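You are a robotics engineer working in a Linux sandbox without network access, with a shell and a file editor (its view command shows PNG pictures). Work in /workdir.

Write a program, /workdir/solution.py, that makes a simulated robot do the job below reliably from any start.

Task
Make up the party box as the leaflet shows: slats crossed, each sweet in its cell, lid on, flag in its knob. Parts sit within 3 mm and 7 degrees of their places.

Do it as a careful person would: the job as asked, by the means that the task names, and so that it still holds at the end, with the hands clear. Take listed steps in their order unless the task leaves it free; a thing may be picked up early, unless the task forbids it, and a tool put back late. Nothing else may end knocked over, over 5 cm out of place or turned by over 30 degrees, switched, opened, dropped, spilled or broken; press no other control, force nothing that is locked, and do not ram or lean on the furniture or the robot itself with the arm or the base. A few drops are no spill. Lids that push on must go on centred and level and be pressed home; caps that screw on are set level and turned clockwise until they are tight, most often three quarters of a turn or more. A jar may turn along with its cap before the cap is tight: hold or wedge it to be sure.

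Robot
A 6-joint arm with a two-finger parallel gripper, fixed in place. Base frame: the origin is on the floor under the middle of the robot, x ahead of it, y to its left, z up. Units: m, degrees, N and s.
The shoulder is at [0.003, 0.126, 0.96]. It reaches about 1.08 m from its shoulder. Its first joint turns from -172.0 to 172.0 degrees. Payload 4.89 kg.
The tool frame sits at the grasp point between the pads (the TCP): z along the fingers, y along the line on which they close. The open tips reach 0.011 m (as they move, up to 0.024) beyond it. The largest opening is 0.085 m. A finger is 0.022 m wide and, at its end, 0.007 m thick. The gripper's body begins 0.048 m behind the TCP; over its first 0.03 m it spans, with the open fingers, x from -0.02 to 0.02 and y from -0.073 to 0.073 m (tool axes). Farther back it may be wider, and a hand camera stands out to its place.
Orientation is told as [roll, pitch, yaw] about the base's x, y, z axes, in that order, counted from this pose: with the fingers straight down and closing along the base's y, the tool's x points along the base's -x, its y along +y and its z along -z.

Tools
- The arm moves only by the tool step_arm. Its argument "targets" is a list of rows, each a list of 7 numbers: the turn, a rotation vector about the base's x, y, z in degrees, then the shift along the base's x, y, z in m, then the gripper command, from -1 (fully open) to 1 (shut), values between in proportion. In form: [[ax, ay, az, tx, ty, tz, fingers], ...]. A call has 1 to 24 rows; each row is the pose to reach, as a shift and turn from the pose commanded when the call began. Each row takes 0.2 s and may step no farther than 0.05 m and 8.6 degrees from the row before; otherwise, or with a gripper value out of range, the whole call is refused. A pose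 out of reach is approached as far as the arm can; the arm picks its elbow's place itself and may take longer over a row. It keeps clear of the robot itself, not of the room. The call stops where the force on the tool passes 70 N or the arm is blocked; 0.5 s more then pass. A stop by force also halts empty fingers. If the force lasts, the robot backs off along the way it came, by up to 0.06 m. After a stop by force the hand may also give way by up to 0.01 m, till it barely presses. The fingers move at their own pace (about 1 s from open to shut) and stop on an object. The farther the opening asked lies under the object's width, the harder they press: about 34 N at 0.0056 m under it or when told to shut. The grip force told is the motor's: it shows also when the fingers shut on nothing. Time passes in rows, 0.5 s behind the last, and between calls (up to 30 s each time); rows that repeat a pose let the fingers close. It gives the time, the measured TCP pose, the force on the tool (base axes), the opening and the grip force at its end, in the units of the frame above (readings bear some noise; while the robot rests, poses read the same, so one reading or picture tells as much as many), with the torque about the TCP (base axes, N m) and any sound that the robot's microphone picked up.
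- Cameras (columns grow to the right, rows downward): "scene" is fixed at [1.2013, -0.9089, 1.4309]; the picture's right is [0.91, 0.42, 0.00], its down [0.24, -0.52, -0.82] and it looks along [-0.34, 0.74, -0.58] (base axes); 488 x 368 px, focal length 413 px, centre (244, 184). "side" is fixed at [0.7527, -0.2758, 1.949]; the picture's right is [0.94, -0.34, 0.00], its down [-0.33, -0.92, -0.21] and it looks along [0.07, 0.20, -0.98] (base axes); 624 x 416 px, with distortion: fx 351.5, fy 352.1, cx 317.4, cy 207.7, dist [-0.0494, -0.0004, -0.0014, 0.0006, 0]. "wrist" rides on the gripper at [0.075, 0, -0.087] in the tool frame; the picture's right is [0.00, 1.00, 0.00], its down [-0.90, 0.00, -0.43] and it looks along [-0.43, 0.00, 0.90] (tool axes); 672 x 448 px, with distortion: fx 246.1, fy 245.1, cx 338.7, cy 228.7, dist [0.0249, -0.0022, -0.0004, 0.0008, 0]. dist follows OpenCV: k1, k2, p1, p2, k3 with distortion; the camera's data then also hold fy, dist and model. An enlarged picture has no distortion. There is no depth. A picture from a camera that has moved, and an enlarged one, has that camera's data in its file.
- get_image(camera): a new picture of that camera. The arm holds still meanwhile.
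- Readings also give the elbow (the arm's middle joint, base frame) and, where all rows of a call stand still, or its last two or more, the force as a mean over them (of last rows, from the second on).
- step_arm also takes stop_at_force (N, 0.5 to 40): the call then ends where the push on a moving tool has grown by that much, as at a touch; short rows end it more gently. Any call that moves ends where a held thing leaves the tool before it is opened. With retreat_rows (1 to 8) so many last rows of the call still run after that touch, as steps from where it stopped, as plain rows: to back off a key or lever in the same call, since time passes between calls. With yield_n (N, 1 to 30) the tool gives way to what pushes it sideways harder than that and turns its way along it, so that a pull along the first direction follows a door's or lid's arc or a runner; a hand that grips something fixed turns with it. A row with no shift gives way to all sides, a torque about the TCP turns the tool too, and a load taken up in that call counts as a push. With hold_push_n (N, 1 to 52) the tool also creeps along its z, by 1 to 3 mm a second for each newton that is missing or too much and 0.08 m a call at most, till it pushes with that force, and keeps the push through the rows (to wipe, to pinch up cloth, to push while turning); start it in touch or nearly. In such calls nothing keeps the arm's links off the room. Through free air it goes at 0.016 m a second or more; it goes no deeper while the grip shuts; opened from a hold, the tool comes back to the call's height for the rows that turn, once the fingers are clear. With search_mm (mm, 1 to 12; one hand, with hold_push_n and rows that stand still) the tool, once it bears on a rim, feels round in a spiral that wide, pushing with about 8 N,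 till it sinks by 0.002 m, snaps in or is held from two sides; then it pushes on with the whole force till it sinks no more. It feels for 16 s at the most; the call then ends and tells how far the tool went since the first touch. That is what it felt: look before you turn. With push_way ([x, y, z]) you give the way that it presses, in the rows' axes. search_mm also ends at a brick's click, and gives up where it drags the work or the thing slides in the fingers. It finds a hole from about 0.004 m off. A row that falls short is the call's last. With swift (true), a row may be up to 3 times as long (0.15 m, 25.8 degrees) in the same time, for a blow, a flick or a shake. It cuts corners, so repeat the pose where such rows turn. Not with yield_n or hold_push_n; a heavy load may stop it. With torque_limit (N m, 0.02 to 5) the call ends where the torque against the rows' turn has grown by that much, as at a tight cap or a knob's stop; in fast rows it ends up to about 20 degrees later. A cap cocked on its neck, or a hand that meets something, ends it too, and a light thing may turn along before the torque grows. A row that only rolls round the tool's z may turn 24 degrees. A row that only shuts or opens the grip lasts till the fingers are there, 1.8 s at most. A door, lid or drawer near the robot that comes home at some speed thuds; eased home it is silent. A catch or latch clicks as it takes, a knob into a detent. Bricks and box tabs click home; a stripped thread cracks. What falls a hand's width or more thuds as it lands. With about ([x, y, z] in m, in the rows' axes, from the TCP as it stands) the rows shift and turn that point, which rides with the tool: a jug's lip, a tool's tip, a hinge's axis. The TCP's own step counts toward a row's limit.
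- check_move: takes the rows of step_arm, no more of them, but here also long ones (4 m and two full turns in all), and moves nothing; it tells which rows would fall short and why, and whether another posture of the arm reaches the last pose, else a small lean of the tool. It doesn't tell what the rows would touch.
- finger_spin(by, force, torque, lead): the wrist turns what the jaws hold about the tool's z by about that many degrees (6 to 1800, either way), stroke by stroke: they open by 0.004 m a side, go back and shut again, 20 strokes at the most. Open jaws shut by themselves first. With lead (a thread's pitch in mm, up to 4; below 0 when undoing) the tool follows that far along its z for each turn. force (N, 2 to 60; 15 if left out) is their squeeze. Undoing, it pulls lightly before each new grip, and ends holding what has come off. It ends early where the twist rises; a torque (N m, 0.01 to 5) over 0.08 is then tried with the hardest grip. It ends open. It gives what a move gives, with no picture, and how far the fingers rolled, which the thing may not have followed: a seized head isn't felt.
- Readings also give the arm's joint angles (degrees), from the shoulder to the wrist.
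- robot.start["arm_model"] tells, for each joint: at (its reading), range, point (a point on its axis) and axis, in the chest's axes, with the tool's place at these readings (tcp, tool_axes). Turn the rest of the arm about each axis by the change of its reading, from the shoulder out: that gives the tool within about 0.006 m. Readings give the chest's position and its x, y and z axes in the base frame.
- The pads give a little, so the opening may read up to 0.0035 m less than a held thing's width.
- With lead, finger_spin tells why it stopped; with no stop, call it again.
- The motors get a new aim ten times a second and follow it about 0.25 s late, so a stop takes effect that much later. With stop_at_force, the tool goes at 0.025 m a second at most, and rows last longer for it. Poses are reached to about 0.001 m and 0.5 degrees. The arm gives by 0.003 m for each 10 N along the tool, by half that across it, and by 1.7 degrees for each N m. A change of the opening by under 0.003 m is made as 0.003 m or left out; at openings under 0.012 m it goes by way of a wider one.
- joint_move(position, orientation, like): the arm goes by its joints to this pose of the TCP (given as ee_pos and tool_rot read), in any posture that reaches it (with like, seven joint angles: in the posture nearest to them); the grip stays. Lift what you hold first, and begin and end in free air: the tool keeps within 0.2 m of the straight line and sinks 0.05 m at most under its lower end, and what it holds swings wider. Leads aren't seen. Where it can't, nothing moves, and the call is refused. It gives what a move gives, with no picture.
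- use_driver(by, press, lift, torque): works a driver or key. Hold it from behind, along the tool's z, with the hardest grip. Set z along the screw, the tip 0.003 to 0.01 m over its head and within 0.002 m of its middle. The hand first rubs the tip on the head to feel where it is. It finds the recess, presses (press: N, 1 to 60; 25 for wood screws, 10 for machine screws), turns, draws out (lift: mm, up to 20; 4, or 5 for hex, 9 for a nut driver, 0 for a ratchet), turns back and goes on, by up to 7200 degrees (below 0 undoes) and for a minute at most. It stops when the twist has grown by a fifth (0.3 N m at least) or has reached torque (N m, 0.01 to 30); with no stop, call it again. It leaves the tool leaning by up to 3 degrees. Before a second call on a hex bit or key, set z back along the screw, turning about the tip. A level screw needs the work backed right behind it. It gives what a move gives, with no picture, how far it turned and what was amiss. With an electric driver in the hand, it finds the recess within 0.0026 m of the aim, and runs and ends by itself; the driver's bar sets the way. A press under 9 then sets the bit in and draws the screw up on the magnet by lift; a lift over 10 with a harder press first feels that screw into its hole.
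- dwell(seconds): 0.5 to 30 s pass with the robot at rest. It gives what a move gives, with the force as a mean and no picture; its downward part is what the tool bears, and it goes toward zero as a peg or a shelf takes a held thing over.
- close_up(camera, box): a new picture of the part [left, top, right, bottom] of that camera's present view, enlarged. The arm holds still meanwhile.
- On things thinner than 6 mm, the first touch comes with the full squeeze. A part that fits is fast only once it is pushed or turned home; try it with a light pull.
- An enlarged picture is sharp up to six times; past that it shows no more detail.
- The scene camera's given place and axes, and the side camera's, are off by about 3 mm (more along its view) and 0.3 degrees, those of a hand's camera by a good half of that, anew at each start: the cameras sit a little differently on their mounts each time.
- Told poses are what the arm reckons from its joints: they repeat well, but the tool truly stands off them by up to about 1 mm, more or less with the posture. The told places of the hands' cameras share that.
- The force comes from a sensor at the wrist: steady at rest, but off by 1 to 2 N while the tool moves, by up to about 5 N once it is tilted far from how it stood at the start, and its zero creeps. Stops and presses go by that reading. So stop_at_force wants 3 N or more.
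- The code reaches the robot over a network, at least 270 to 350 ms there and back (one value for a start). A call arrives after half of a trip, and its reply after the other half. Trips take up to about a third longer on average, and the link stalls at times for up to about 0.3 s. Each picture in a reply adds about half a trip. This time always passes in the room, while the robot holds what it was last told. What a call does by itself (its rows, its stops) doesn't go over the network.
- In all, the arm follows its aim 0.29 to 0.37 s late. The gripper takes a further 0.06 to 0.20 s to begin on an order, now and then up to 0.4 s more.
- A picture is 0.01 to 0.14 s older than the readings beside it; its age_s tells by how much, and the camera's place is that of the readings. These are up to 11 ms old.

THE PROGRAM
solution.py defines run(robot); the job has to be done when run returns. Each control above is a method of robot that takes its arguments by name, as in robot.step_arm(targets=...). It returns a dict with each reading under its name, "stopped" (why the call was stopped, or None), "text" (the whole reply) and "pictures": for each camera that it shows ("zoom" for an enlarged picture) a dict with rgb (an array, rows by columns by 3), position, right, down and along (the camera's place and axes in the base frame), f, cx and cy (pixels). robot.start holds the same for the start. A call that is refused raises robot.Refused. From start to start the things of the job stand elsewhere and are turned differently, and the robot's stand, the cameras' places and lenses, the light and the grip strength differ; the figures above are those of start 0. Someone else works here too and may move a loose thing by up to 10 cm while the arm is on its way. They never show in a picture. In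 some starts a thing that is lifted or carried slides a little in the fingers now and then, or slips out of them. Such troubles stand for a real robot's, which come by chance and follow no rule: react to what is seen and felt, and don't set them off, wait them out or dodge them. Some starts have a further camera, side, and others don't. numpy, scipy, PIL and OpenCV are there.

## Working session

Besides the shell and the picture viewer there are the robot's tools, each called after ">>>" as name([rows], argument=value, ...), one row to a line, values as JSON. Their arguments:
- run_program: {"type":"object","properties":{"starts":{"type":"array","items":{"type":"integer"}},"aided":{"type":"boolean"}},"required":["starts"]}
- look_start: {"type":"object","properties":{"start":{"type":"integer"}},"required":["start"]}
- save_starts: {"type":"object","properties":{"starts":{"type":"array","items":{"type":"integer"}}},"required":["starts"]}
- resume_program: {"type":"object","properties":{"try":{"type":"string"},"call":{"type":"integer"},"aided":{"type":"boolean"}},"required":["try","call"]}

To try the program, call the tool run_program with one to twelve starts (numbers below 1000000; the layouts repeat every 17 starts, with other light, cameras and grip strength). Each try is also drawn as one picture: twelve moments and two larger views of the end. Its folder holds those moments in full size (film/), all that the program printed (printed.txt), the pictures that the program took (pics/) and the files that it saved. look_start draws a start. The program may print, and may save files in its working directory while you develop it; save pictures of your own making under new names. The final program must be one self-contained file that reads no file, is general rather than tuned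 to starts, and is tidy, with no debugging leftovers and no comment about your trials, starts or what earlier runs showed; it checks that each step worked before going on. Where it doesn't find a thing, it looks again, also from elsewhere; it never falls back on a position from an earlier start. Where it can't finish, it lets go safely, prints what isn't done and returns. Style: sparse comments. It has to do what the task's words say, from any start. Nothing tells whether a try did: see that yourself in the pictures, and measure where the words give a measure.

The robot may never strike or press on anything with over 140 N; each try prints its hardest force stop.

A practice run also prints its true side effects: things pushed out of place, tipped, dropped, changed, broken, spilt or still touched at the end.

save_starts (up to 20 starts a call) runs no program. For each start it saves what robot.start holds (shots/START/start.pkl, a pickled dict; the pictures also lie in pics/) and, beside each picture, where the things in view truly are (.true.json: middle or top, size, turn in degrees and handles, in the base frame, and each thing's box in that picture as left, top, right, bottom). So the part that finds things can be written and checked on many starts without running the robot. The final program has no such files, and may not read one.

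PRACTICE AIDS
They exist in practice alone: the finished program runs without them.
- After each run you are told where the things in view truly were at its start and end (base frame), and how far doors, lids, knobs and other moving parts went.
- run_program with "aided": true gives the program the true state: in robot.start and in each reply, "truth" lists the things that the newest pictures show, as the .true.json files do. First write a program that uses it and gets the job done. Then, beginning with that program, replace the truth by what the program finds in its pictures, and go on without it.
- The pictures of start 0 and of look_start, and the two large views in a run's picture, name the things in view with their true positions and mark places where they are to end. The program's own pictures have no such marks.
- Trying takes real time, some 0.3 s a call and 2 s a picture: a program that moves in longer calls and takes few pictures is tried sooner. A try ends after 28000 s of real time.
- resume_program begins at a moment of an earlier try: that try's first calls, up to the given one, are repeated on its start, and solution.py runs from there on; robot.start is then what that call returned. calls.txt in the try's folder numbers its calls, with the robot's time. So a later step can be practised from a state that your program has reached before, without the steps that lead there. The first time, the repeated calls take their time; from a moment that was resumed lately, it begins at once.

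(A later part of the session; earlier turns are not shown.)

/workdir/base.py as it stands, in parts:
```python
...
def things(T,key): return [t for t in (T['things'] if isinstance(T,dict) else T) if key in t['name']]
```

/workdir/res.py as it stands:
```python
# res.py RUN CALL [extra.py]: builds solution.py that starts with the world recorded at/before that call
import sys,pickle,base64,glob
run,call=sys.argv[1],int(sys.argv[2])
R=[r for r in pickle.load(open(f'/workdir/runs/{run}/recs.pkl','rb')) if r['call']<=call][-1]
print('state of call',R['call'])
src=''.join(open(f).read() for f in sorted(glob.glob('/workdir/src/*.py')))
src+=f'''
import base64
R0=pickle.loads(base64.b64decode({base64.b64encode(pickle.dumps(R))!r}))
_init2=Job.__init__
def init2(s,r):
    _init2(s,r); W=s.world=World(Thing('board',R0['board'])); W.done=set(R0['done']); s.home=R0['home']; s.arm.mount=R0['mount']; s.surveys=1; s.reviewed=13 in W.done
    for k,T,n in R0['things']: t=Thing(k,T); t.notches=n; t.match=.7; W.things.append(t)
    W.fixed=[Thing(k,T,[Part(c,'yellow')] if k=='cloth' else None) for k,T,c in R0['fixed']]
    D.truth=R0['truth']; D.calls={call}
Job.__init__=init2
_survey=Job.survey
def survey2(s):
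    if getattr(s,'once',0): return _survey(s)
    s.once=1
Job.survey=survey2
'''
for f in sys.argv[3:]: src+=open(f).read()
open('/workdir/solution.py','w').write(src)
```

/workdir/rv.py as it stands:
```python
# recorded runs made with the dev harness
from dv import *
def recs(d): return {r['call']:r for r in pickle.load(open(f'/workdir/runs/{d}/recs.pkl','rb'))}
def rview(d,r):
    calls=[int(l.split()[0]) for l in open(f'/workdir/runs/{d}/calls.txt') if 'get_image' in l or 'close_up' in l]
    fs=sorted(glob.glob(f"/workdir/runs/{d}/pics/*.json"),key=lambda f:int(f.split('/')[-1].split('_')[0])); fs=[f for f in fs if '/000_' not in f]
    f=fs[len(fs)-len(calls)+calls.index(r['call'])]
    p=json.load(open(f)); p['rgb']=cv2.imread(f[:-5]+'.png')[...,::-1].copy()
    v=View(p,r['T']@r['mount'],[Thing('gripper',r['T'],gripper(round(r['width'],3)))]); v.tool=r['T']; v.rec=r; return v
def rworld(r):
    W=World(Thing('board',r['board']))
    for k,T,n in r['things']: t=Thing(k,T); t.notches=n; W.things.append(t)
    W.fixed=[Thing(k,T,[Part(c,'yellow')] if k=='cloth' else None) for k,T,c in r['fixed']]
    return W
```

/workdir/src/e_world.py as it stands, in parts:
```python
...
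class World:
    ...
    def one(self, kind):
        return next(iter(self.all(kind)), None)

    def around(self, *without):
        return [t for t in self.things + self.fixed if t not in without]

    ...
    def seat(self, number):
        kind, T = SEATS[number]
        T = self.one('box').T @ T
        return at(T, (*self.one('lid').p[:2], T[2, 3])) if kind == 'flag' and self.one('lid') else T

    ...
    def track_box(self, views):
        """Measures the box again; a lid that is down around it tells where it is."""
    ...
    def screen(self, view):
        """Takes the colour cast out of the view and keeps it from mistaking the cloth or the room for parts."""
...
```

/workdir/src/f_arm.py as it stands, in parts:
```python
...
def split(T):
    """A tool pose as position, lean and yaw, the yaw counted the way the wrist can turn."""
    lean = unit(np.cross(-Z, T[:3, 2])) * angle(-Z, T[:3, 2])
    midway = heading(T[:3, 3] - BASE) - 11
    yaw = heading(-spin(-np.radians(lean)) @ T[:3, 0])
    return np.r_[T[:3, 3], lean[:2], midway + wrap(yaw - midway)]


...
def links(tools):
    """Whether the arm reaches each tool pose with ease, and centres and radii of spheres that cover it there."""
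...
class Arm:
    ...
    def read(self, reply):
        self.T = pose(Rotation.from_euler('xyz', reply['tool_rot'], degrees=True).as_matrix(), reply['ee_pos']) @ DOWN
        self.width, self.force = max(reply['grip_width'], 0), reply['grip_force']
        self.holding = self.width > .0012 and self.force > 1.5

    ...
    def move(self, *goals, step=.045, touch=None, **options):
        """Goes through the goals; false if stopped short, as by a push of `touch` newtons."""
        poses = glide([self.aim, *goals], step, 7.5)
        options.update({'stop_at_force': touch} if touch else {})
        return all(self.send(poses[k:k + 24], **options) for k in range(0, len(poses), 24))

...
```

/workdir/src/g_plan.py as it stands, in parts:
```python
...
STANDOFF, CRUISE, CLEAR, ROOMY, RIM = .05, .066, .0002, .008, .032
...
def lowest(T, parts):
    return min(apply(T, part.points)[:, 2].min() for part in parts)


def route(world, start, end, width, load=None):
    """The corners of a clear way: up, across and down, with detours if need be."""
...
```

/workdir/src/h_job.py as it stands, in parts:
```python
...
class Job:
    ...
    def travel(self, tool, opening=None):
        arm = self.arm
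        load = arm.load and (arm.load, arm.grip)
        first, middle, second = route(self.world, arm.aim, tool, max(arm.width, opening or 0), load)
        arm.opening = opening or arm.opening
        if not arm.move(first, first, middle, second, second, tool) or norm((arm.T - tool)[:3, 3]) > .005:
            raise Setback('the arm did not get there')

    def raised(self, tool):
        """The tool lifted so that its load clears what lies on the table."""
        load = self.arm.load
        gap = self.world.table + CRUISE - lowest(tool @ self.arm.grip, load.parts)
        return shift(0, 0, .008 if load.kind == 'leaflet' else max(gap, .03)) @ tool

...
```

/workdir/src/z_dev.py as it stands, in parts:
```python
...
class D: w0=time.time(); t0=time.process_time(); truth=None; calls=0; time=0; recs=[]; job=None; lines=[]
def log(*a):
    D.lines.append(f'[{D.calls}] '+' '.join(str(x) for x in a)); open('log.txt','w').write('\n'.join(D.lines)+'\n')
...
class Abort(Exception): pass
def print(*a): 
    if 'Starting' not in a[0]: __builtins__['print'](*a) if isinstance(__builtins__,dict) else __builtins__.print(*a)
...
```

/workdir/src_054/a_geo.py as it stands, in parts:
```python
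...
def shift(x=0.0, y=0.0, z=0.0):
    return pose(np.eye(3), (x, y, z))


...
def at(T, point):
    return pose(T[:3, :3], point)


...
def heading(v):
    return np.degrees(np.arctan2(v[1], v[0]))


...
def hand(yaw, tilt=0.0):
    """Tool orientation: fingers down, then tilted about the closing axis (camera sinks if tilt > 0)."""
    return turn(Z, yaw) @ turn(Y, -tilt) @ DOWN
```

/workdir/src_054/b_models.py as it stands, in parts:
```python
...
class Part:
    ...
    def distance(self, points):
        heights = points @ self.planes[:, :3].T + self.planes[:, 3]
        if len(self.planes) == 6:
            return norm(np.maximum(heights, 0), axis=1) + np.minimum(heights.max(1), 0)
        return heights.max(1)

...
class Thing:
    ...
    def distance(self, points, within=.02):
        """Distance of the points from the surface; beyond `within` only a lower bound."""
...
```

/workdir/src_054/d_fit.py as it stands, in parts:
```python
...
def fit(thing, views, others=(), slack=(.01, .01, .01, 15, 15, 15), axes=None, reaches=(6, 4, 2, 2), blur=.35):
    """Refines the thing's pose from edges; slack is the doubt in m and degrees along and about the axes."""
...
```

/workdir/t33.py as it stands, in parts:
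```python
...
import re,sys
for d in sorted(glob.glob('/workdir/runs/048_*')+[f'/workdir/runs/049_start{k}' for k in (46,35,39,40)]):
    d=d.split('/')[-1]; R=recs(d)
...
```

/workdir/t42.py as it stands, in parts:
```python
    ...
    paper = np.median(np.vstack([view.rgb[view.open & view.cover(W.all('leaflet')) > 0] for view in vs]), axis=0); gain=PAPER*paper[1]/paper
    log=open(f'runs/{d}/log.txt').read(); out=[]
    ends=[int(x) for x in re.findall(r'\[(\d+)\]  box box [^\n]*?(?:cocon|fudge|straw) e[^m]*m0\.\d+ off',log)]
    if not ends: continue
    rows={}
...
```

```bash
cd /workdir; for s in 35 51 53 54 58 59 61 64; do echo "--- $s"; grep "SETBACK\|STOP\|== centre\|== drag\|END" runs/056_start$s/log.txt | cut -c1-90 | grep -v "STOP stopped in row [0-9]*: the push"; awk '/== flag/{f=1} f' runs/056_start$s/log.txt | grep "straighten\|\]  box" | sed 's/box box e[^m]*m[0-9.]*//' | cut -c1-120; done
```

```text
--- 35
[281] SETBACK in grip the coconut could not be gripped ['cocon e-0.8,-0.2,0.2 t0/0 m0.65']
[452] END [0, 1, 2, 3, 4, 5, 6, 7, 8, 9, 10, 11, 12, 13, 14] t 1100.8 cpu 105
[451]   flag e-0.2,0.6,0.5 y-0.3 t1/1 m0.89 off14:-0.3,-0.2,-0.3 TRUE 0.0,-1.0,0.0
--- 51
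[419] END [0, 1, 2, 3, 4, 5, 6, 7, 8, 9, 10, 11, 12, 13, 14] t 1023.5 cpu 134
[418]   flag e-0.3,-0.8,0.0 y0.4 t2/2 m0.91 off14:-0.3,-0.1,-0.1 TRUE -1.0,0.0,0.0
--- 53
[344] SETBACK in inspect_box the strawberry is not where it was []
[352] SETBACK in travel no clear way for the arm []
[442] == centre chocolate
[562] END [0, 1, 2, 3, 4, 5, 6, 7, 8, 9, 10, 11, 12, 13, 14] t 1368.2 cpu 154
[497]   flag e-0.7,0.1,0.2 y0.3 t5/5 m0.86 off14:0.7,0.4,0.1 TRUE 0.0,-1.0,0.0
[497] == straighten T4.9
[512]   flag e-0.5,-0.0,0.0 y-0.2 t5/5 m0.86 off14:0.2,0.6,-0.0 TRUE 1.0,-2.0,0.0
[512] == straighten T4.7
[527]   flag e-0.1,-0.5,0.4 y1.0 t5/5 m0.87 off14:0.2,-0.7,0.3 TRUE 1.0,3.0,0.0
[527] == straighten T4.6
[542]   flag e-0.1,-0.5,0.2 y0.4 t1/1 m0.86 off14:0.1,-0.2,-0.0 TRUE 1.0,0.0,0.0
--- 54
[357] STOP stopped in row 2: the arm was blocked (upper arm on somethin
[357] SETBACK in travel the arm did not get there []
[363] STOP stopped in row 4: the arm was blocked (upper arm on somethin
[399] STOP stopped in row 3: the arm was blocked (upper arm on somethin
[399] SETBACK in travel the arm did not get there []
[400] SETBACK in travel the arm did not get there []
[478] END [0, 1, 2, 3, 4, 5, 6, 7, 8, 9, 10, 11, 12, 13, 14] t 1166.5 cpu 128
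[477]   flag e-0.1,0.4,0.3 y-0.6 t1/1 m0.91 off14:0.7,-0.3,-0.4 TRUE 1.0,-1.0,0.0
--- 58
[219] SETBACK in inspect the coconut is not where it was ['cocon e-24.0,17.8,-0.4 t140/0 m
[444] END [0, 1, 2, 3, 4, 5, 6, 7, 8, 9, 10, 11, 12, 13, 14] t 1083.4 cpu 111
[413]   flag e0.3,-0.2,-0.4 y0.2 t5/5 m0.89 off14:-1.1,0.0,-0.0 TRUE 3.0,0.0,0.0
[413] == straighten T4.8
[428]   flag e-0.4,0.4,-0.4 y-0.6 t5/5 m0.87 off14:-0.9,0.7,0.0 TRUE 2.0,-2.0,0.0
[428] == straighten T5.2
[443]   flag e0.3,0.1,-0.5 y0.5 t2/2 m0.88 off14:-0.4,-0.2,-0.2 TRUE 0.0,2.0,0.0
--- 59
[193] SETBACK in travel the arm did not get there []
[480] END [0, 1, 2, 3, 4, 5, 6, 7, 8, 9, 10, 11, 12, 13, 14] t 1176.2 cpu 108
[432]   flag e0.3,-0.1,0.8 y-0.0 t5/5 m0.90 off14:-0.0,1.2,0.3 TRUE 0.0,-2.0,0.0
[432] == straighten T4.9
[447]   flag e0.5,-1.2,0.9 y-0.2 t4/5 m0.90 off14:-0.4,0.7,0.4 TRUE 0.0,-1.0,0.0
[447] == straighten T4.5
[462]   flag e-0.1,-0.5,0.9 y0.0 t2/1 m0.90 off14:0.0,0.3,0.2 TRUE 2.0,2.0,0.0
--- 61
[180] == centre chocolate
[238] == centre chocolate
[272] == centre coconut
[357] == centre fudge
[390] == centre fudge
[481] END [0, 1, 2, 3, 4, 5, 6, 7, 8, 9, 10, 11, 12, 13, 14] t 1251.4 cpu 185
[450]   flag e-0.5,0.6,1.0 y0.1 t5/5 m0.82 off14:-1.2,0.7,-1.1 TRUE 2.0,-2.0,0.0
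[450] == straighten T5.2
[465]   flag e-0.2,0.5,0.8 y0.3 t5/5 m0.86 off14:0.2,0.8,-1.3 TRUE 1.0,-2.0,0.0
[465] == straighten T5.5
[480]   flag e0.2,0.7,1.3 y-0.4 t2/2 m0.86 off14:-0.1,-0.1,-1.0 TRUE 1.0,1.0,0.0
--- 64
[459] END [0, 1, 2, 3, 4, 5, 6, 7, 8, 9, 10, 11, 12, 13, 14] t 1100.4 cpu 91
[440]   flag e1.0,0.5,0.8 y1.1 t2/1 m0.91 off14:0.3,0.0,-0.2 TRUE 0.0,-1.0,0.0
```

```bash
cd /workdir && awk -F'[][]' '$2>335 && $2<425' runs/056_start54/log.txt | grep -v "sight\|fing\|lower" | cut -c1-170; sed -n '355,366p;396,402p' runs/056_start54/calls.txt | cut -c1-260; echo; awk -F'[][]' '$2>180 && $2<200' runs/056_start59/log.txt | cut -c1-150;  sed -n '192,195p' runs/056_start59/calls.txt | cut -c1-260
```

```text
[341]  box box e0.4,-0.0,0.1 y-0.4 t0/0 m0.91 fudge e-0.1,-0.1,1.1 t0/0 m0.78 off11:0.1,-0.1,0.5 TRUE 1.0,0.0,-0.5
[346]  box box e0.6,0.2,0.3 y-0.3 t0/0 m0.91 slat e0.4,0.2,-0.2 y-0.3 t180/180 m0.90 off3:0.0,0.0,0.0 TRUE 0.0,0.0,0.5 slat e0.6,0.4,-0.2 y-0.3 t0/0 m0.99 off1:0.0,0.0,0.
[350]  insp lid e-0.4,-0.2,0.7 y0.1 t0/0 m0.62 
[350] == lid [ 0.834 -0.464  0.752] T0 -> 13 [ 0.828 -0.129  0.758] yaw 94,120 tilt 0,0 w0.024 c-3.1 t=826
[355]  pick lid e-0.4,-0.2,0.7 y0.1 t0/0 m0.62 w 0.0233 22.7
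[357] STOP stopped in row 2: the arm was blocked (upper arm on somethin
[357] SETBACK in travel the arm did not get there []
[363] STOP stopped in row 4: the arm was blocked (upper arm on somethin
[378] survey 17 leaf 0.60 | box 0.91 | lid 0.62 | flag 0.74 | slat 0.95 | slat 0.90 | slat 0.87 | slat 0.86 | choc 1.03 | choc 1.03 | choc 1.01 | choc 0.97 | coco 0.65 | 
[383]  box box e0.3,0.2,0.2 y-0.3 t0/0 m0.91 slat e-0.5,-0.8,-0.3 y-0.3 t180/180 m0.93 off2:0.0,0.0,0.0 TRUE 1.0,1.0,0.5 slat e0.2,0.2,-0.3 y-0.3 t180/180 m0.91 off3:0.0,
[388]  box box e0.5,-0.2,0.2 y-0.3 t0/0 m0.91 slat e-0.3,-1.3,-0.3 y-0.3 t180/180 m0.88 off2:0.0,0.0,0.0 TRUE 1.0,1.0,0.5 slat e0.3,-0.2,-0.3 y-0.3 t180/180 m0.92 off3:0.
[392]  insp lid e0.7,0.5,0.6 y-0.2 t0/0 m0.59 
[392] == lid [ 0.835 -0.463  0.752] T0 -> 13 [ 0.828 -0.129  0.758] yaw -191,-165 tilt 0,0 w0.024 c-3.1 t=938
[397]  pick lid e0.7,0.5,0.6 y-0.2 t0/0 m0.59 w 0.0233 22.4
[399] STOP stopped in row 3: the arm was blocked (upper arm on somethin
[399] SETBACK in travel the arm did not get there []
[400] SETBACK in travel the arm did not get there []
[423] survey 17 leaf 0.59 | box 0.91 | lid 0.65 | flag 0.70 | slat 0.90 | slat 0.89 | slat 0.89 | slat 0.86 | choc 1.03 | choc 1.00 | choc 0.99 | choc 0.98 | coco 0.69 | 
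355 835.9 s step_arm
356 838.2 s step_arm
357 839.6 s step_arm
358 842.8 s step_arm
359 843.1 s get_image
360 847.1 s step_arm
361 848.7 s step_arm
362 850.7 s step_arm
363 852.3 s step_arm
364 857.5 s step_arm
365 857.9 s get_image
366 861.4 s step_arm
396 946.0 s step_arm
397 948.1 s step_arm
398 950.3 s step_arm
399 951.9 s step_arm
400 953.1 s step_arm
401 958.9 s step_arm
402 960.9 s step_arm

[183]  fing 0.0000 0.0027 38.7
[183]  pick leafl e-5.3,-0.7,0.9 y0.2 t0/0 m0.53 w 0.0027 38.7
[186]  lower 2.8 [-0.2, -0.5, -2.5]
[192]  insp leafl e-4.1,-0.5,1.0 y1.1 t0/0 m0.46 
[193] SETBACK in travel the arm did not get there []
192 482.3 s get_image
193 486.0 s step_arm
194 487.2 s step_arm
195 493.1 s step_arm
```

```bash
cd /workdir && ls runs/056_start54/film; cat > t44.py <<'E'
from t24 import *
d='056_start54'; R=recs(d); print([c for c in R if 345<c<405])
W=rworld(R[352]); print('leaflet',W.one('leaflet').p,heading(W.one('leaflet').T[:3,0]))
for c in R:
    if 350<c<366 or 392<c<404: print(c,R[c]['T'][:3,3],split(R[c]['T'])[3:].round(), R[c]['load'])
E
python t44.py; grep -n "blocked" -B2 -A2 runs/056_start54/printed.txt | head
```

```text
00_0s.png
01_37s.png
02_93s.png
03_139s.png
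04_208s.png
05_297s.png
06_372s.png
07_519s.png
08_717s.png
09_938s.png
10_1043s.png
11_1167s.png
[346, 348, 350, 352, 359, 365, 367, 369, 371, 373, 376, 378, 380, 383, 385, 388, 390, 392, 394]
leaflet [ 0.5081 -0.1306  0.7409] -0.03341513630814419
352 [ 0.8332 -0.4644  0.8773] [-0. -0. 94.] None
359 [ 0.8338 -0.4643  0.882 ] [-0.  0. 94.] 2
365 [0.6796 0.1716 1.0916] [ 2. -8. 12.] None
394 [ 0.8352 -0.463   0.8789] [   0.    0. -191.] None
```

View /workdir/runs/056_start54/film.png

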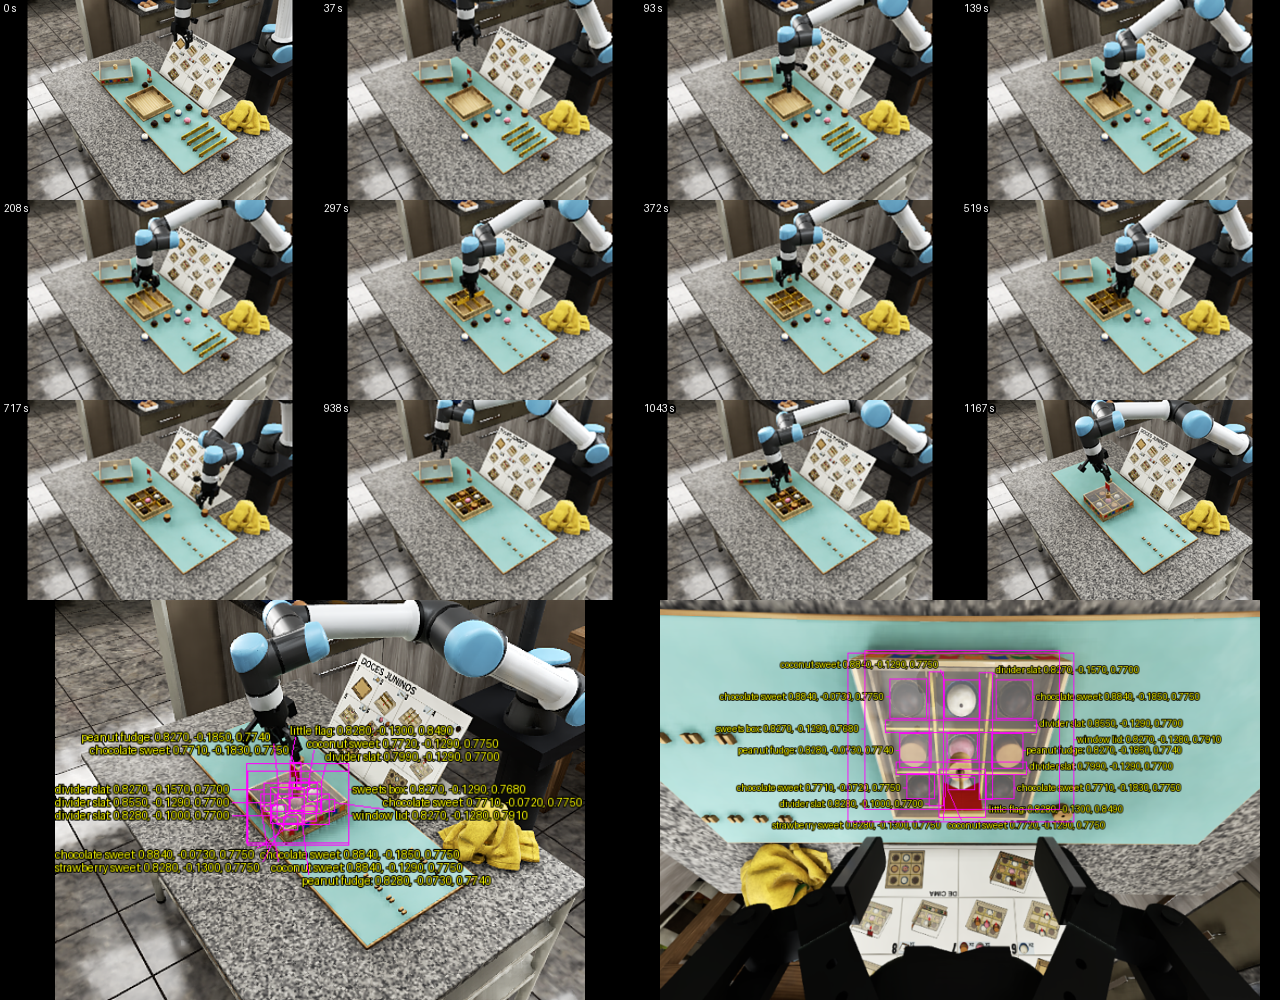

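```bash
cd /workdir && cat > tx.py <<'E'
def adv(s):
    A=s.arm; W=s.world; A.load=W.one('lid'); A.grip=R0['grip']; A.opening=.019
    log(s.robot.start['text'][:700])
    tool=s.raised(at(hand(120),W.seat(13)[:3,3]-(hand(120)@A.grip)[:3,3]))
    c=route(W,A.aim,tool,A.width,(A.load,A.grip)); log([split(T).round(3) for T in (A.aim,*c,tool)])
    try: s.travel(tool)
    except Setback: pass
    log(D.last['text'][:900])
    r=s.robot.get_image(camera='scene')
    raise Abort()
Job.advance=adv
E
python res.py 056_start54 359 tx.py
```

```text
state of call 359
```

>>> resume_program(try="056_start54", call=356, aided=true)

```text
start 54: the program ran to its end; ended at 843 s after 2 calls; force stops 0; side effects: sweets lid is still touched; picture: runs/057_start54/film.png
truly, at the start (base frame, m): divider slat middle [0.76, 0.165, 0.764], turned 180.0 degrees; divider slat middle [0.76, 0.205, 0.764], turned 180.0 degrees; divider slat middle [0.76, 0.245, 0.764], turned 180.0 degrees; divider slat middle [0.76, 0.285, 0.764], turned 180.0 degrees; chocolate sweet middle [0.76, -0.262, 0.769], turned -98.0 degrees; chocolate sweet middle [0.749, 0.349, 0.757], turned 173.0 degrees; chocolate sweet middle [0.68, 0.025, 0.769], turned 90.0 degrees; chocolate sweet middle [0.891, 0.018, 0.769], turned -48.0 degrees; coconut sweet middle [0.97, 0.053, 0.757], turned 156.0 degrees; coconut sweet middle [0.75, 0.025, 0.769], turned 90.0 degrees; peanut fudge middle [0.82, 0.025, 0.768], turned 90.0 degrees; peanut fudge middle [0.647, 0.107, 0.768], turned 126.0 degrees; strawberry sweet middle [0.75, 0.095, 0.769], turned 90.0 degrees; window lid middle [0.834, -0.464, 0.785], turned 64.0 degrees; little flag middle [0.71, -0.293, 0.794], turned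 90.0 degrees; sweets leaflet middle [0.51, -0.13, 0.873], turned 90.0 degrees
truly, at the end (base frame, m): divider slat middle [0.855, -0.129, 0.77], turned -90.0 degrees; divider slat middle [0.799, -0.129, 0.77], turned -90.0 degrees; divider slat middle [0.827, -0.157, 0.77], turned 180.0 degrees; divider slat middle [0.828, -0.1, 0.77], turned 180.0 degrees; chocolate sweet middle [0.771, -0.183, 0.775], turned -56.0 degrees; chocolate sweet middle [0.771, -0.072, 0.775], turned 172.0 degrees; chocolate sweet middle [0.883, -0.185, 0.775], turned 63.0 degrees; chocolate sweet middle [0.884, -0.073, 0.775], turned -56.0 degrees; coconut sweet middle [0.772, -0.129, 0.775], turned 174.0 degrees; coconut sweet middle [0.884, -0.129, 0.775], turned 26.0 degrees; peanut fudge middle [0.828, -0.073, 0.774], turned 78.0 degrees; peanut fudge middle [0.827, -0.185, 0.774], turned 122.0 degrees; strawberry sweet middle [0.828, -0.13, 0.775], turned 77.0 degrees; window lid middle [0.827, -0.129, 0.839], turned 84.0 degrees; little flag middle [0.71, -0.294, 0.794], turned 90.0 degrees; sweets box middle [0.827, -0.129, 0.768], turned 90.0 degrees
```

```bash
cd /workdir && grep -v "^  \|Traceback" runs/057_start54/log.txt | cut -c1-600 | head -40; python - <<'E'
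from t24 import *
d='056_start54'; R=recs(d); W=rworld(R[359]); r=R[359]; lid=W.things[r['load']]
tool=at(hand(120),W.seat(13)[:3,3]-(hand(120)@r['grip'])[:3,3]); tool=shift(0,0,W.table+CRUISE-lowest(tool@r['grip'],lid.parts))@tool
for k in range(3):
    c=route(W,r['T'],tool,.0233,(lid,r['grip'])); print([split(T).round(3) for T in c])
E
```

```text
[359] time_s: 838.2
ee_pos: [0.8341, -0.4638, 0.8819]
tool_rot: [-0.1, -0.1, 94.2]
ft_force: [0.9, -0.1, -0.8]
wrist_torque: [0.01, 0.14, -0.02]
grip_width: 0.0233
grip_force: 22.1
joint angles: [-39.5, 70.7, 0.0, 15.9, 86.6, 89.8, -133.7]
elbow: [0.374, -0.2501, 1.101]
joints allow a turn about the tool's z of: [300.0, -40.0]
chest position: [0.0001, 0.0002, 0.96]
chest axes: [[1.0, 0.0, -0.0001], [0.0, 1.0, 0.0], [0.0001, 0.0, 1.0]]
[359] [array([ 0.834, -0.464,  0.882,  0.107, -0.092, 94.2  ]), array([ 0.835, -0.465,  0.913,  0.107, -0.092, 94.2  ]), array([  0.869,  -0.29 ,   0.916,   0.02 ,  -0.092, 116.321]), array([  0.822,  -0.125,   0.912,   0.   ,   0.   , 120.   ]), array([  0.828,  -0.129,   0.882,   0.   ,   0.   , 120.   ])]
[360] time_s: 842.4
ee_pos: [0.8272, -0.1295, 0.8813]
tool_rot: [-0.1, 0.0, 119.9]
ft_force: [0.3, -0.2, -1.2]
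wrist_torque: [0.01, 0.04, -0.01]
grip_width: 0.0228
grip_force: 20.2
joint angles: [-19.5, 44.7, 0.0, 66.0, 110.8, 89.9, -139.4]
elbow: [0.3439, -0.0929, 1.262]
joints allow a turn about the tool's z of: [310.0, -30.0]
chest position: [0.0002, 0.0002, 0.96]
chest axes: [[1.0, 0.0, 0.0], [0.0, 1.0, 0.0], [0.0, 0.0, 1.0]]
<run_path>.Abort

[361] END [0, 1, 2, 3, 4, 5, 6, 7, 8, 9, 10, 11, 12] t 842.4 cpu 1
[array([ 0.835, -0.466,  0.913, -0.107,  0.092, 94.3  ]), array([  0.869,  -0.29 ,   0.916,  -0.02 ,   0.092, 116.335]), array([  0.822,  -0.125,   0.912,   0.   ,   0.   , 120.   ])]
[array([ 0.831, -0.447,  0.921, -0.107,  0.092, 94.3  ]), array([  0.91 ,  -0.258,   0.909,  -0.062,   0.035, 119.874]), array([  0.803,  -0.128,   0.922,   0.   ,   0.   , 120.   ])]
[array([ 0.827, -0.455,  0.908, -0.107,  0.092, 94.3  ]), array([  0.834,  -0.176,   0.917,  -0.095,   0.025, 118.135]), array([  0.829,  -0.135,   0.916,   0.   ,   0.   , 120.   ])]
```

```bash
cd /workdir && cat > tx.py <<'E'
def adv(s):
    A=s.arm; W=s.world; A.load=W.one('lid'); A.grip=R0['grip']; A.opening=.019
    T0=A.aim
    for dx,dz in ((0,0),(0,.01),(0,.02),(0,.03),(.003,.03),(.006,.03),(-.02,0),(-.05,0),(-.1,0)):
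        ok=A.move(shift(dx,0,dz)@T0); r,c,rad=links(A.T[None])
        log(dx,dz,ok,A.T[:3,3],D.last['joint angles'] if 'joint angles' in D.last else D.last['text'].split('joint angles')[1][:50],D.last['elbow'],'model',r,c[0,16].round(4),'gap %.4f'%(W.one('leaflet').distance(c[0],.1)-rad).min(),D.last['stopped'])
    raise Abort()
Job.advance=adv
E
python res.py 056_start54 359 tx.py
```

```text
state of call 359
```

>>> resume_program(try="056_start54", call=356, aided=true)

```text
start 54: the program ran to its end; ended at 849 s after 9 calls; force stops 0; side effects: sweets lid is still touched; picture: runs/058_start54/film.png
truly, at the start (base frame, m): divider slat middle [0.76, 0.165, 0.764], turned 180.0 degrees; divider slat middle [0.76, 0.205, 0.764], turned 180.0 degrees; divider slat middle [0.76, 0.245, 0.764], turned 180.0 degrees; divider slat middle [0.76, 0.285, 0.764], turned 180.0 degrees; chocolate sweet middle [0.76, -0.262, 0.769], turned -98.0 degrees; chocolate sweet middle [0.749, 0.349, 0.757], turned 173.0 degrees; chocolate sweet middle [0.68, 0.025, 0.769], turned 90.0 degrees; chocolate sweet middle [0.891, 0.018, 0.769], turned -48.0 degrees; coconut sweet middle [0.97, 0.053, 0.757], turned 156.0 degrees; coconut sweet middle [0.75, 0.025, 0.769], turned 90.0 degrees; peanut fudge middle [0.82, 0.025, 0.768], turned 90.0 degrees; peanut fudge middle [0.647, 0.107, 0.768], turned 126.0 degrees; strawberry sweet middle [0.75, 0.095, 0.769], turned 90.0 degrees; window lid middle [0.834, -0.464, 0.785], turned 64.0 degrees; little flag middle [0.71, -0.293, 0.794], turned 90.0 degrees; sweets leaflet middle [0.51, -0.13, 0.873], turned 90.0 degrees
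truly, at the end (base frame, m): divider slat middle [0.855, -0.129, 0.77], turned -90.0 degrees; divider slat middle [0.799, -0.129, 0.77], turned -90.0 degrees; divider slat middle [0.827, -0.157, 0.77], turned 180.0 degrees; divider slat middle [0.828, -0.1, 0.77], turned 180.0 degrees; chocolate sweet middle [0.771, -0.183, 0.775], turned -56.0 degrees; chocolate sweet middle [0.771, -0.072, 0.775], turned 172.0 degrees; chocolate sweet middle [0.883, -0.185, 0.775], turned 63.0 degrees; chocolate sweet middle [0.884, -0.073, 0.775], turned -56.0 degrees; coconut sweet middle [0.772, -0.129, 0.775], turned 174.0 degrees; coconut sweet middle [0.884, -0.129, 0.775], turned 26.0 degrees; peanut fudge middle [0.828, -0.073, 0.774], turned 78.0 degrees; peanut fudge middle [0.827, -0.185, 0.774], turned 122.0 degrees; strawberry sweet middle [0.828, -0.13, 0.775], turned 77.0 degrees; window lid middle [0.734, -0.463, 0.839], turned 58.0 degrees; little flag middle [0.71, -0.294, 0.794], turned 90.0 degrees; sweets board middle [0.785, -0.13, 0.754], turned 90.0 degrees
```

```bash
cd /workdir && grep -v "^  \|Traceback" runs/058_start54/log.txt | cut -c1-420 | head -20
```

```text
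[360] 0 0 True [ 0.8342 -0.4639  0.8819] [-39.5, 70.7, 0.0, 15.9, 86.6, 89.8, -133.7] [0.374, -0.2501, 1.101] model [ True] [ 0.374  -0.2498  1.1004] gap 0.0358 None
[361] 0 0.01 True [ 0.8341 -0.464   0.8916] [-39.5, 71.1, 0.0, 13.6, 84.7, 89.8, -133.7] [0.375, -0.2501, 1.0971] model [False] [ 0.3746 -0.2504  1.0978] gap 0.0332 None
[362] 0 0.02 True [ 0.8334 -0.4632  0.9021] [-39.5, 71.2, 0.0, 11.8, 83.1, 89.8, -133.7] [0.375, -0.251, 1.097] model [False] [ 0.3748 -0.2504  1.0974] gap 0.0329 None
[363] 0 0.03 True [ 0.8351 -0.4633  0.9193] [-39.4, 73.7, 0.0, 4.4, 78.6, 89.8, -133.8] [0.3801, -0.2541, 1.0789] model [False] [ 0.3774 -0.252   1.0881] gap 0.0236 None
[364] 0.003 0.03 True [ 0.8351 -0.4632  0.9111] [-39.4, 73.5, 0.0, 6.0, 79.7, 89.8, -133.3] [0.3791, -0.2531, 1.0811] model [False] [ 0.3774 -0.2521  1.0879] gap 0.0234 None
[365] 0.006 0.03 True [ 0.835  -0.4632  0.911 ] [-39.4, 73.5, 0.0, 6.0, 79.7, 89.8, -133.3] [0.3789, -0.2538, 1.081] model [False] [ 0.3772 -0.252   1.0885] gap 0.0241 None
[366] -0.02 0 True [ 0.814  -0.4649  0.8746] [-40.4, 65.1, 0.0, 28.2, 92.9, 89.8, -134.8] [0.3579, -0.2452, 1.1391] model [ True] [ 0.358  -0.2444  1.1393] gap 0.0501 None
[367] -0.05 0 True [ 0.7847 -0.464   0.8826] [-41.6, 58.6, 0.0, 39.6, 98.0, 89.8, -136.0] [0.3361, -0.236, 1.1811] model [ True] [ 0.3358 -0.2359  1.1813] gap 0.0621 None
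[368] -0.1 0 True [ 0.7339 -0.4636  0.8812] [-44.0, 50.9, 0.0, 54.4, 105.1, 89.9, -137.9] [0.3019, -0.224, 1.228] model [ True] [ 0.3023 -0.2242  1.2277] gap 0.0738 None
<run_path>.Abort

[368] END [0, 1, 2, 3, 4, 5, 6, 7, 8, 9, 10, 11, 12] t 849.2 cpu 0
```

```bash
cd /workdir && grep -n "links(" src/[a-y]*.py | cut -c1-170; cat > t45.py <<'E'
from t24 import *
import re,glob
def tr(r,name):
    T=r['truth']['things'] if isinstance(r['truth'],dict) else r['truth']
    c=[o for o in T if name in o['name'] and 'yaw' in o]; return np.array(c[0]['centre']) if c else np.full(3,np.nan)
E=[]
for d in sorted(glob.glob('runs/056_*')+glob.glob('runs/048_*')):
    d=d[5:]; R=recs(d); cs=sorted(R); log=open(f'runs/{d}/log.txt').read()
    for e in [int(x) for x in re.findall(r'\[(\d+)\]  box box [^\n]*?flag e[^m]*m0\.\d+ off',log)][-2:]:
        i=cs.index(e); W=rworld(R[e]); W.done=set(range(14)); vs=[W.screen(rview(d,R[c])) for c in cs[i-1:i+1]]
        W.track_box(vs); box=W.one('box'); lid=W.one('lid')
        b=fit(copy(box),vs,W.around(box),(.0015,.0015,.0002,0,0,.5),reaches=(4,2,2),blur=.1)
        tb,tl=tr(R[e],'box'),tr(R[e],'lid'); E.append(np.r_[(lid.p-b.p)[:2],(tl-tb)[:2],(b.p-tb)[:2],(lid.p-tl)[:2]]*1000)
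        print(d[-7:],E[-1].round(1),'%.2f'%b.match)
E=np.array(E); print(np.nanstd(E[:,:2]-E[:,2:4],0),np.nanstd(E,0),np.nanmean(E,0))
E
python t45.py
```

```text
src/f_arm.py:28:def links(tools):
src/g_plan.py:14:    reached, centres, radii = links(tools)
src/g_plan.py:71:        tools = tools[np.argmax(links(tools[:5])[0]):]
src/g_plan.py:74:        if links(tools)[0].all() and all((room(world, tools[part], width, load[:1] if load else (), load) > margin[part]).all()
src/g_plan.py:137:    reached = links(np.array([option[1] for option in options]))[0]
src/g_plan.py:242:        reached = np.flatnonzero(links(tools)[0])[:400]
src/h_job.py:79:            while not links(tool[None])[0][0]:
src/h_job.py:206:        way = max(ways, key=lambda way: links(way)[0].sum())
start38 [-0.3 -0.5  0.   0.  -0.3 -0.5 -0.6 -1. ] 0.37
start43 [-0.7 -0.9  1.   1.   0.9  1.2 -0.8 -0.7] 0.23
start43 [-0.3 -0.2  1.   1.   1.2  1.  -0.1 -0.2] 0.25
start45 [0.9 0.7 2.  1.  1.5 1.5 0.4 1.2] 0.40
start45 [0.9 0.7 2.  1.  1.8 1.4 0.7 1.1] 0.38
start48 [ 0.4  0.3  1.   1.   0.6  0.1  0.  -0.7] 0.43
start48 [0.1 0.8 1.  1.  1.1 0.3 0.2 0.1] 0.46
start49 [ 0.6 -0.1  1.   1.   1.4  0.9  1.  -0.2] 0.31
start49 [1.1 0.7 2.  1.  1.  0.6 0.1 0.3] 0.34
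start50 [ 0.2 -0.2  1.   0.   0.7  0.3 -0.   0.2] 0.33
start50 [0.4 0.4 1.  1.  0.8 0.7 0.3 0.1] 0.33
start35 [-0.1  0.2  0.   1.   0.3  0.6  0.2 -0.2] 0.55
start51 [-0.4  0.6 -1.   1.  -0.5 -0.1  0.1 -0.5] 0.56
start53 [ 0.4  0.4  1.   0.   0.5 -0.7 -0.1 -0.2] 0.45
start53 [ 0.3  1.1  1.   1.   0.7 -0.2 -0.1 -0.1] 0.50
start54 [-0.2 -1.2  0.   1.   0.3  1.7  0.2 -0.5] 0.40
start58 [ 0.5  0.3  1.   1.   0.2  0.9 -0.3  0.2] 0.43
start58 [ 1.   0.6  0.   0.  -0.2  0.1  0.9  0.7] 0.48
start59 [-0.3  0.6  1.   1.   1.5 -0.1  0.2 -0.5] 0.23
start59 [ 0.2  0.5  1.   1.   1.1 -0.3  0.3 -0.9] 0.28
start61 [0.2 0.5 1.  1.  0.8 1.2 0.1 0.7] 0.32
start61 [ 0.6 -0.7  1.   0.   0.7  0.8  0.3  0.1] 0.30
start64 [ 0.3  0.9  1.   0.   0.4 -0.2 -0.3  0.7] 0.43
[0.581  0.6751] [0.478  0.5818 0.6792 0.4391 0.5759 0.6674 0.4085 0.5875] [ 0.2508  0.243   0.8696  0.7391  0.7329  0.4861  0.1141 -0.0101]
```

```bash
cd /workdir && for d in runs/056_* runs/048_*; do echo ${d: -2} $(awk '/== lid/{l=$0} END{print l}' $d/log.txt | sed 's/.*yaw/yaw/; s/ tilt.*//') $(grep "sight lid" $d/log.txt | tail -1 | sed 's/.*sight //; s/ t[0-9]*\/[0-9]*//g; s/ m0\.[0-9]*//g; s/ d \[.*\]//') '|' $(grep "\]  box box e[^m]*m[0-9.]* lid" $d/log.txt | tail -1 | sed 's/.*TRUE//'); done
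```

```text
35 yaw -121,-150 lid e0.5,0.6,-0.7 y-0.2 -0.4 box e0.1,0.2,0.8 y-0.1 | 0.0,0.0,0.0
51 yaw -123,-120 lid e0.7,-0.1,0.1 y-0.5 -0.4 box e-0.4,0.1,0.2 y0.3 | -1.0,0.0,0.0
53 yaw -198,-180 lid e0.2,0.0,-0.6 y0.4 -0.5 box e-0.2,0.1,0.2 y0.3 | 0.0,0.0,0.0
54 yaw -149,-120 lid e-0.1,0.0,-0.4 y0.2 0.1 box e0.6,0.0,0.8 y-0.4 | 0.0,0.0,0.0
58 yaw -54,-75 lid e0.0,0.1,0.2 y-0.3 -0.2 box e0.3,-0.2,-0.3 y-0.1 | 1.0,-1.0,0.0
59 yaw -31,-45 lid e-0.8,-0.7,1.2 y1.2 -0.1 box e0.7,-0.8,0.7 y-0.0 | 1.0,0.0,0.0
61 yaw -186,-134 lid e-0.1,-0.5,0.8 y-0.4 -0.2 box e0.2,0.4,2.3 y-0.3 | 1.0,1.0,0.0
64 yaw -93,-105 lid e0.0,1.4,0.4 y0.2 -0.2 box e0.3,0.3,1.0 y-0.2 | 1.0,-1.0,0.0
38 yaw -67,-45 lid e-1.2,-0.2,-0.7 y0.1 0.1 box e-0.2,-0.3,-0.5 y-0.1 | 0.0,0.0,0.0
43 yaw -45,-45 lid e-0.7,0.3,-1.5 y-0.3 -0.3 box e0.2,0.2,0.1 y0.4 | 1.0,1.0,0.0
45 yaw 125,90 lid e0.3,1.2,0.2 y0.4 -0.5 box e1.5,1.0,1.5 y0.2 | 1.0,0.0,0.0
48 yaw -10,-45 lid e0.3,0.2,-0.5 y-0.1 0.5 box e0.3,0.3,0.4 y-0.2 | 1.0,0.0,0.0
49 yaw -27,-0 lid e0.3,-0.1,-0.7 y0.0 -0.5 box e1.0,0.2,-0.0 y-0.4 | 2.0,-1.0,0.0
50 yaw -48,-16 lid e-0.7,-0.4,-0.1 y-0.6 -0.3 box e0.3,-0.1,0.2 y0.2 | 1.0,0.0,0.0
```

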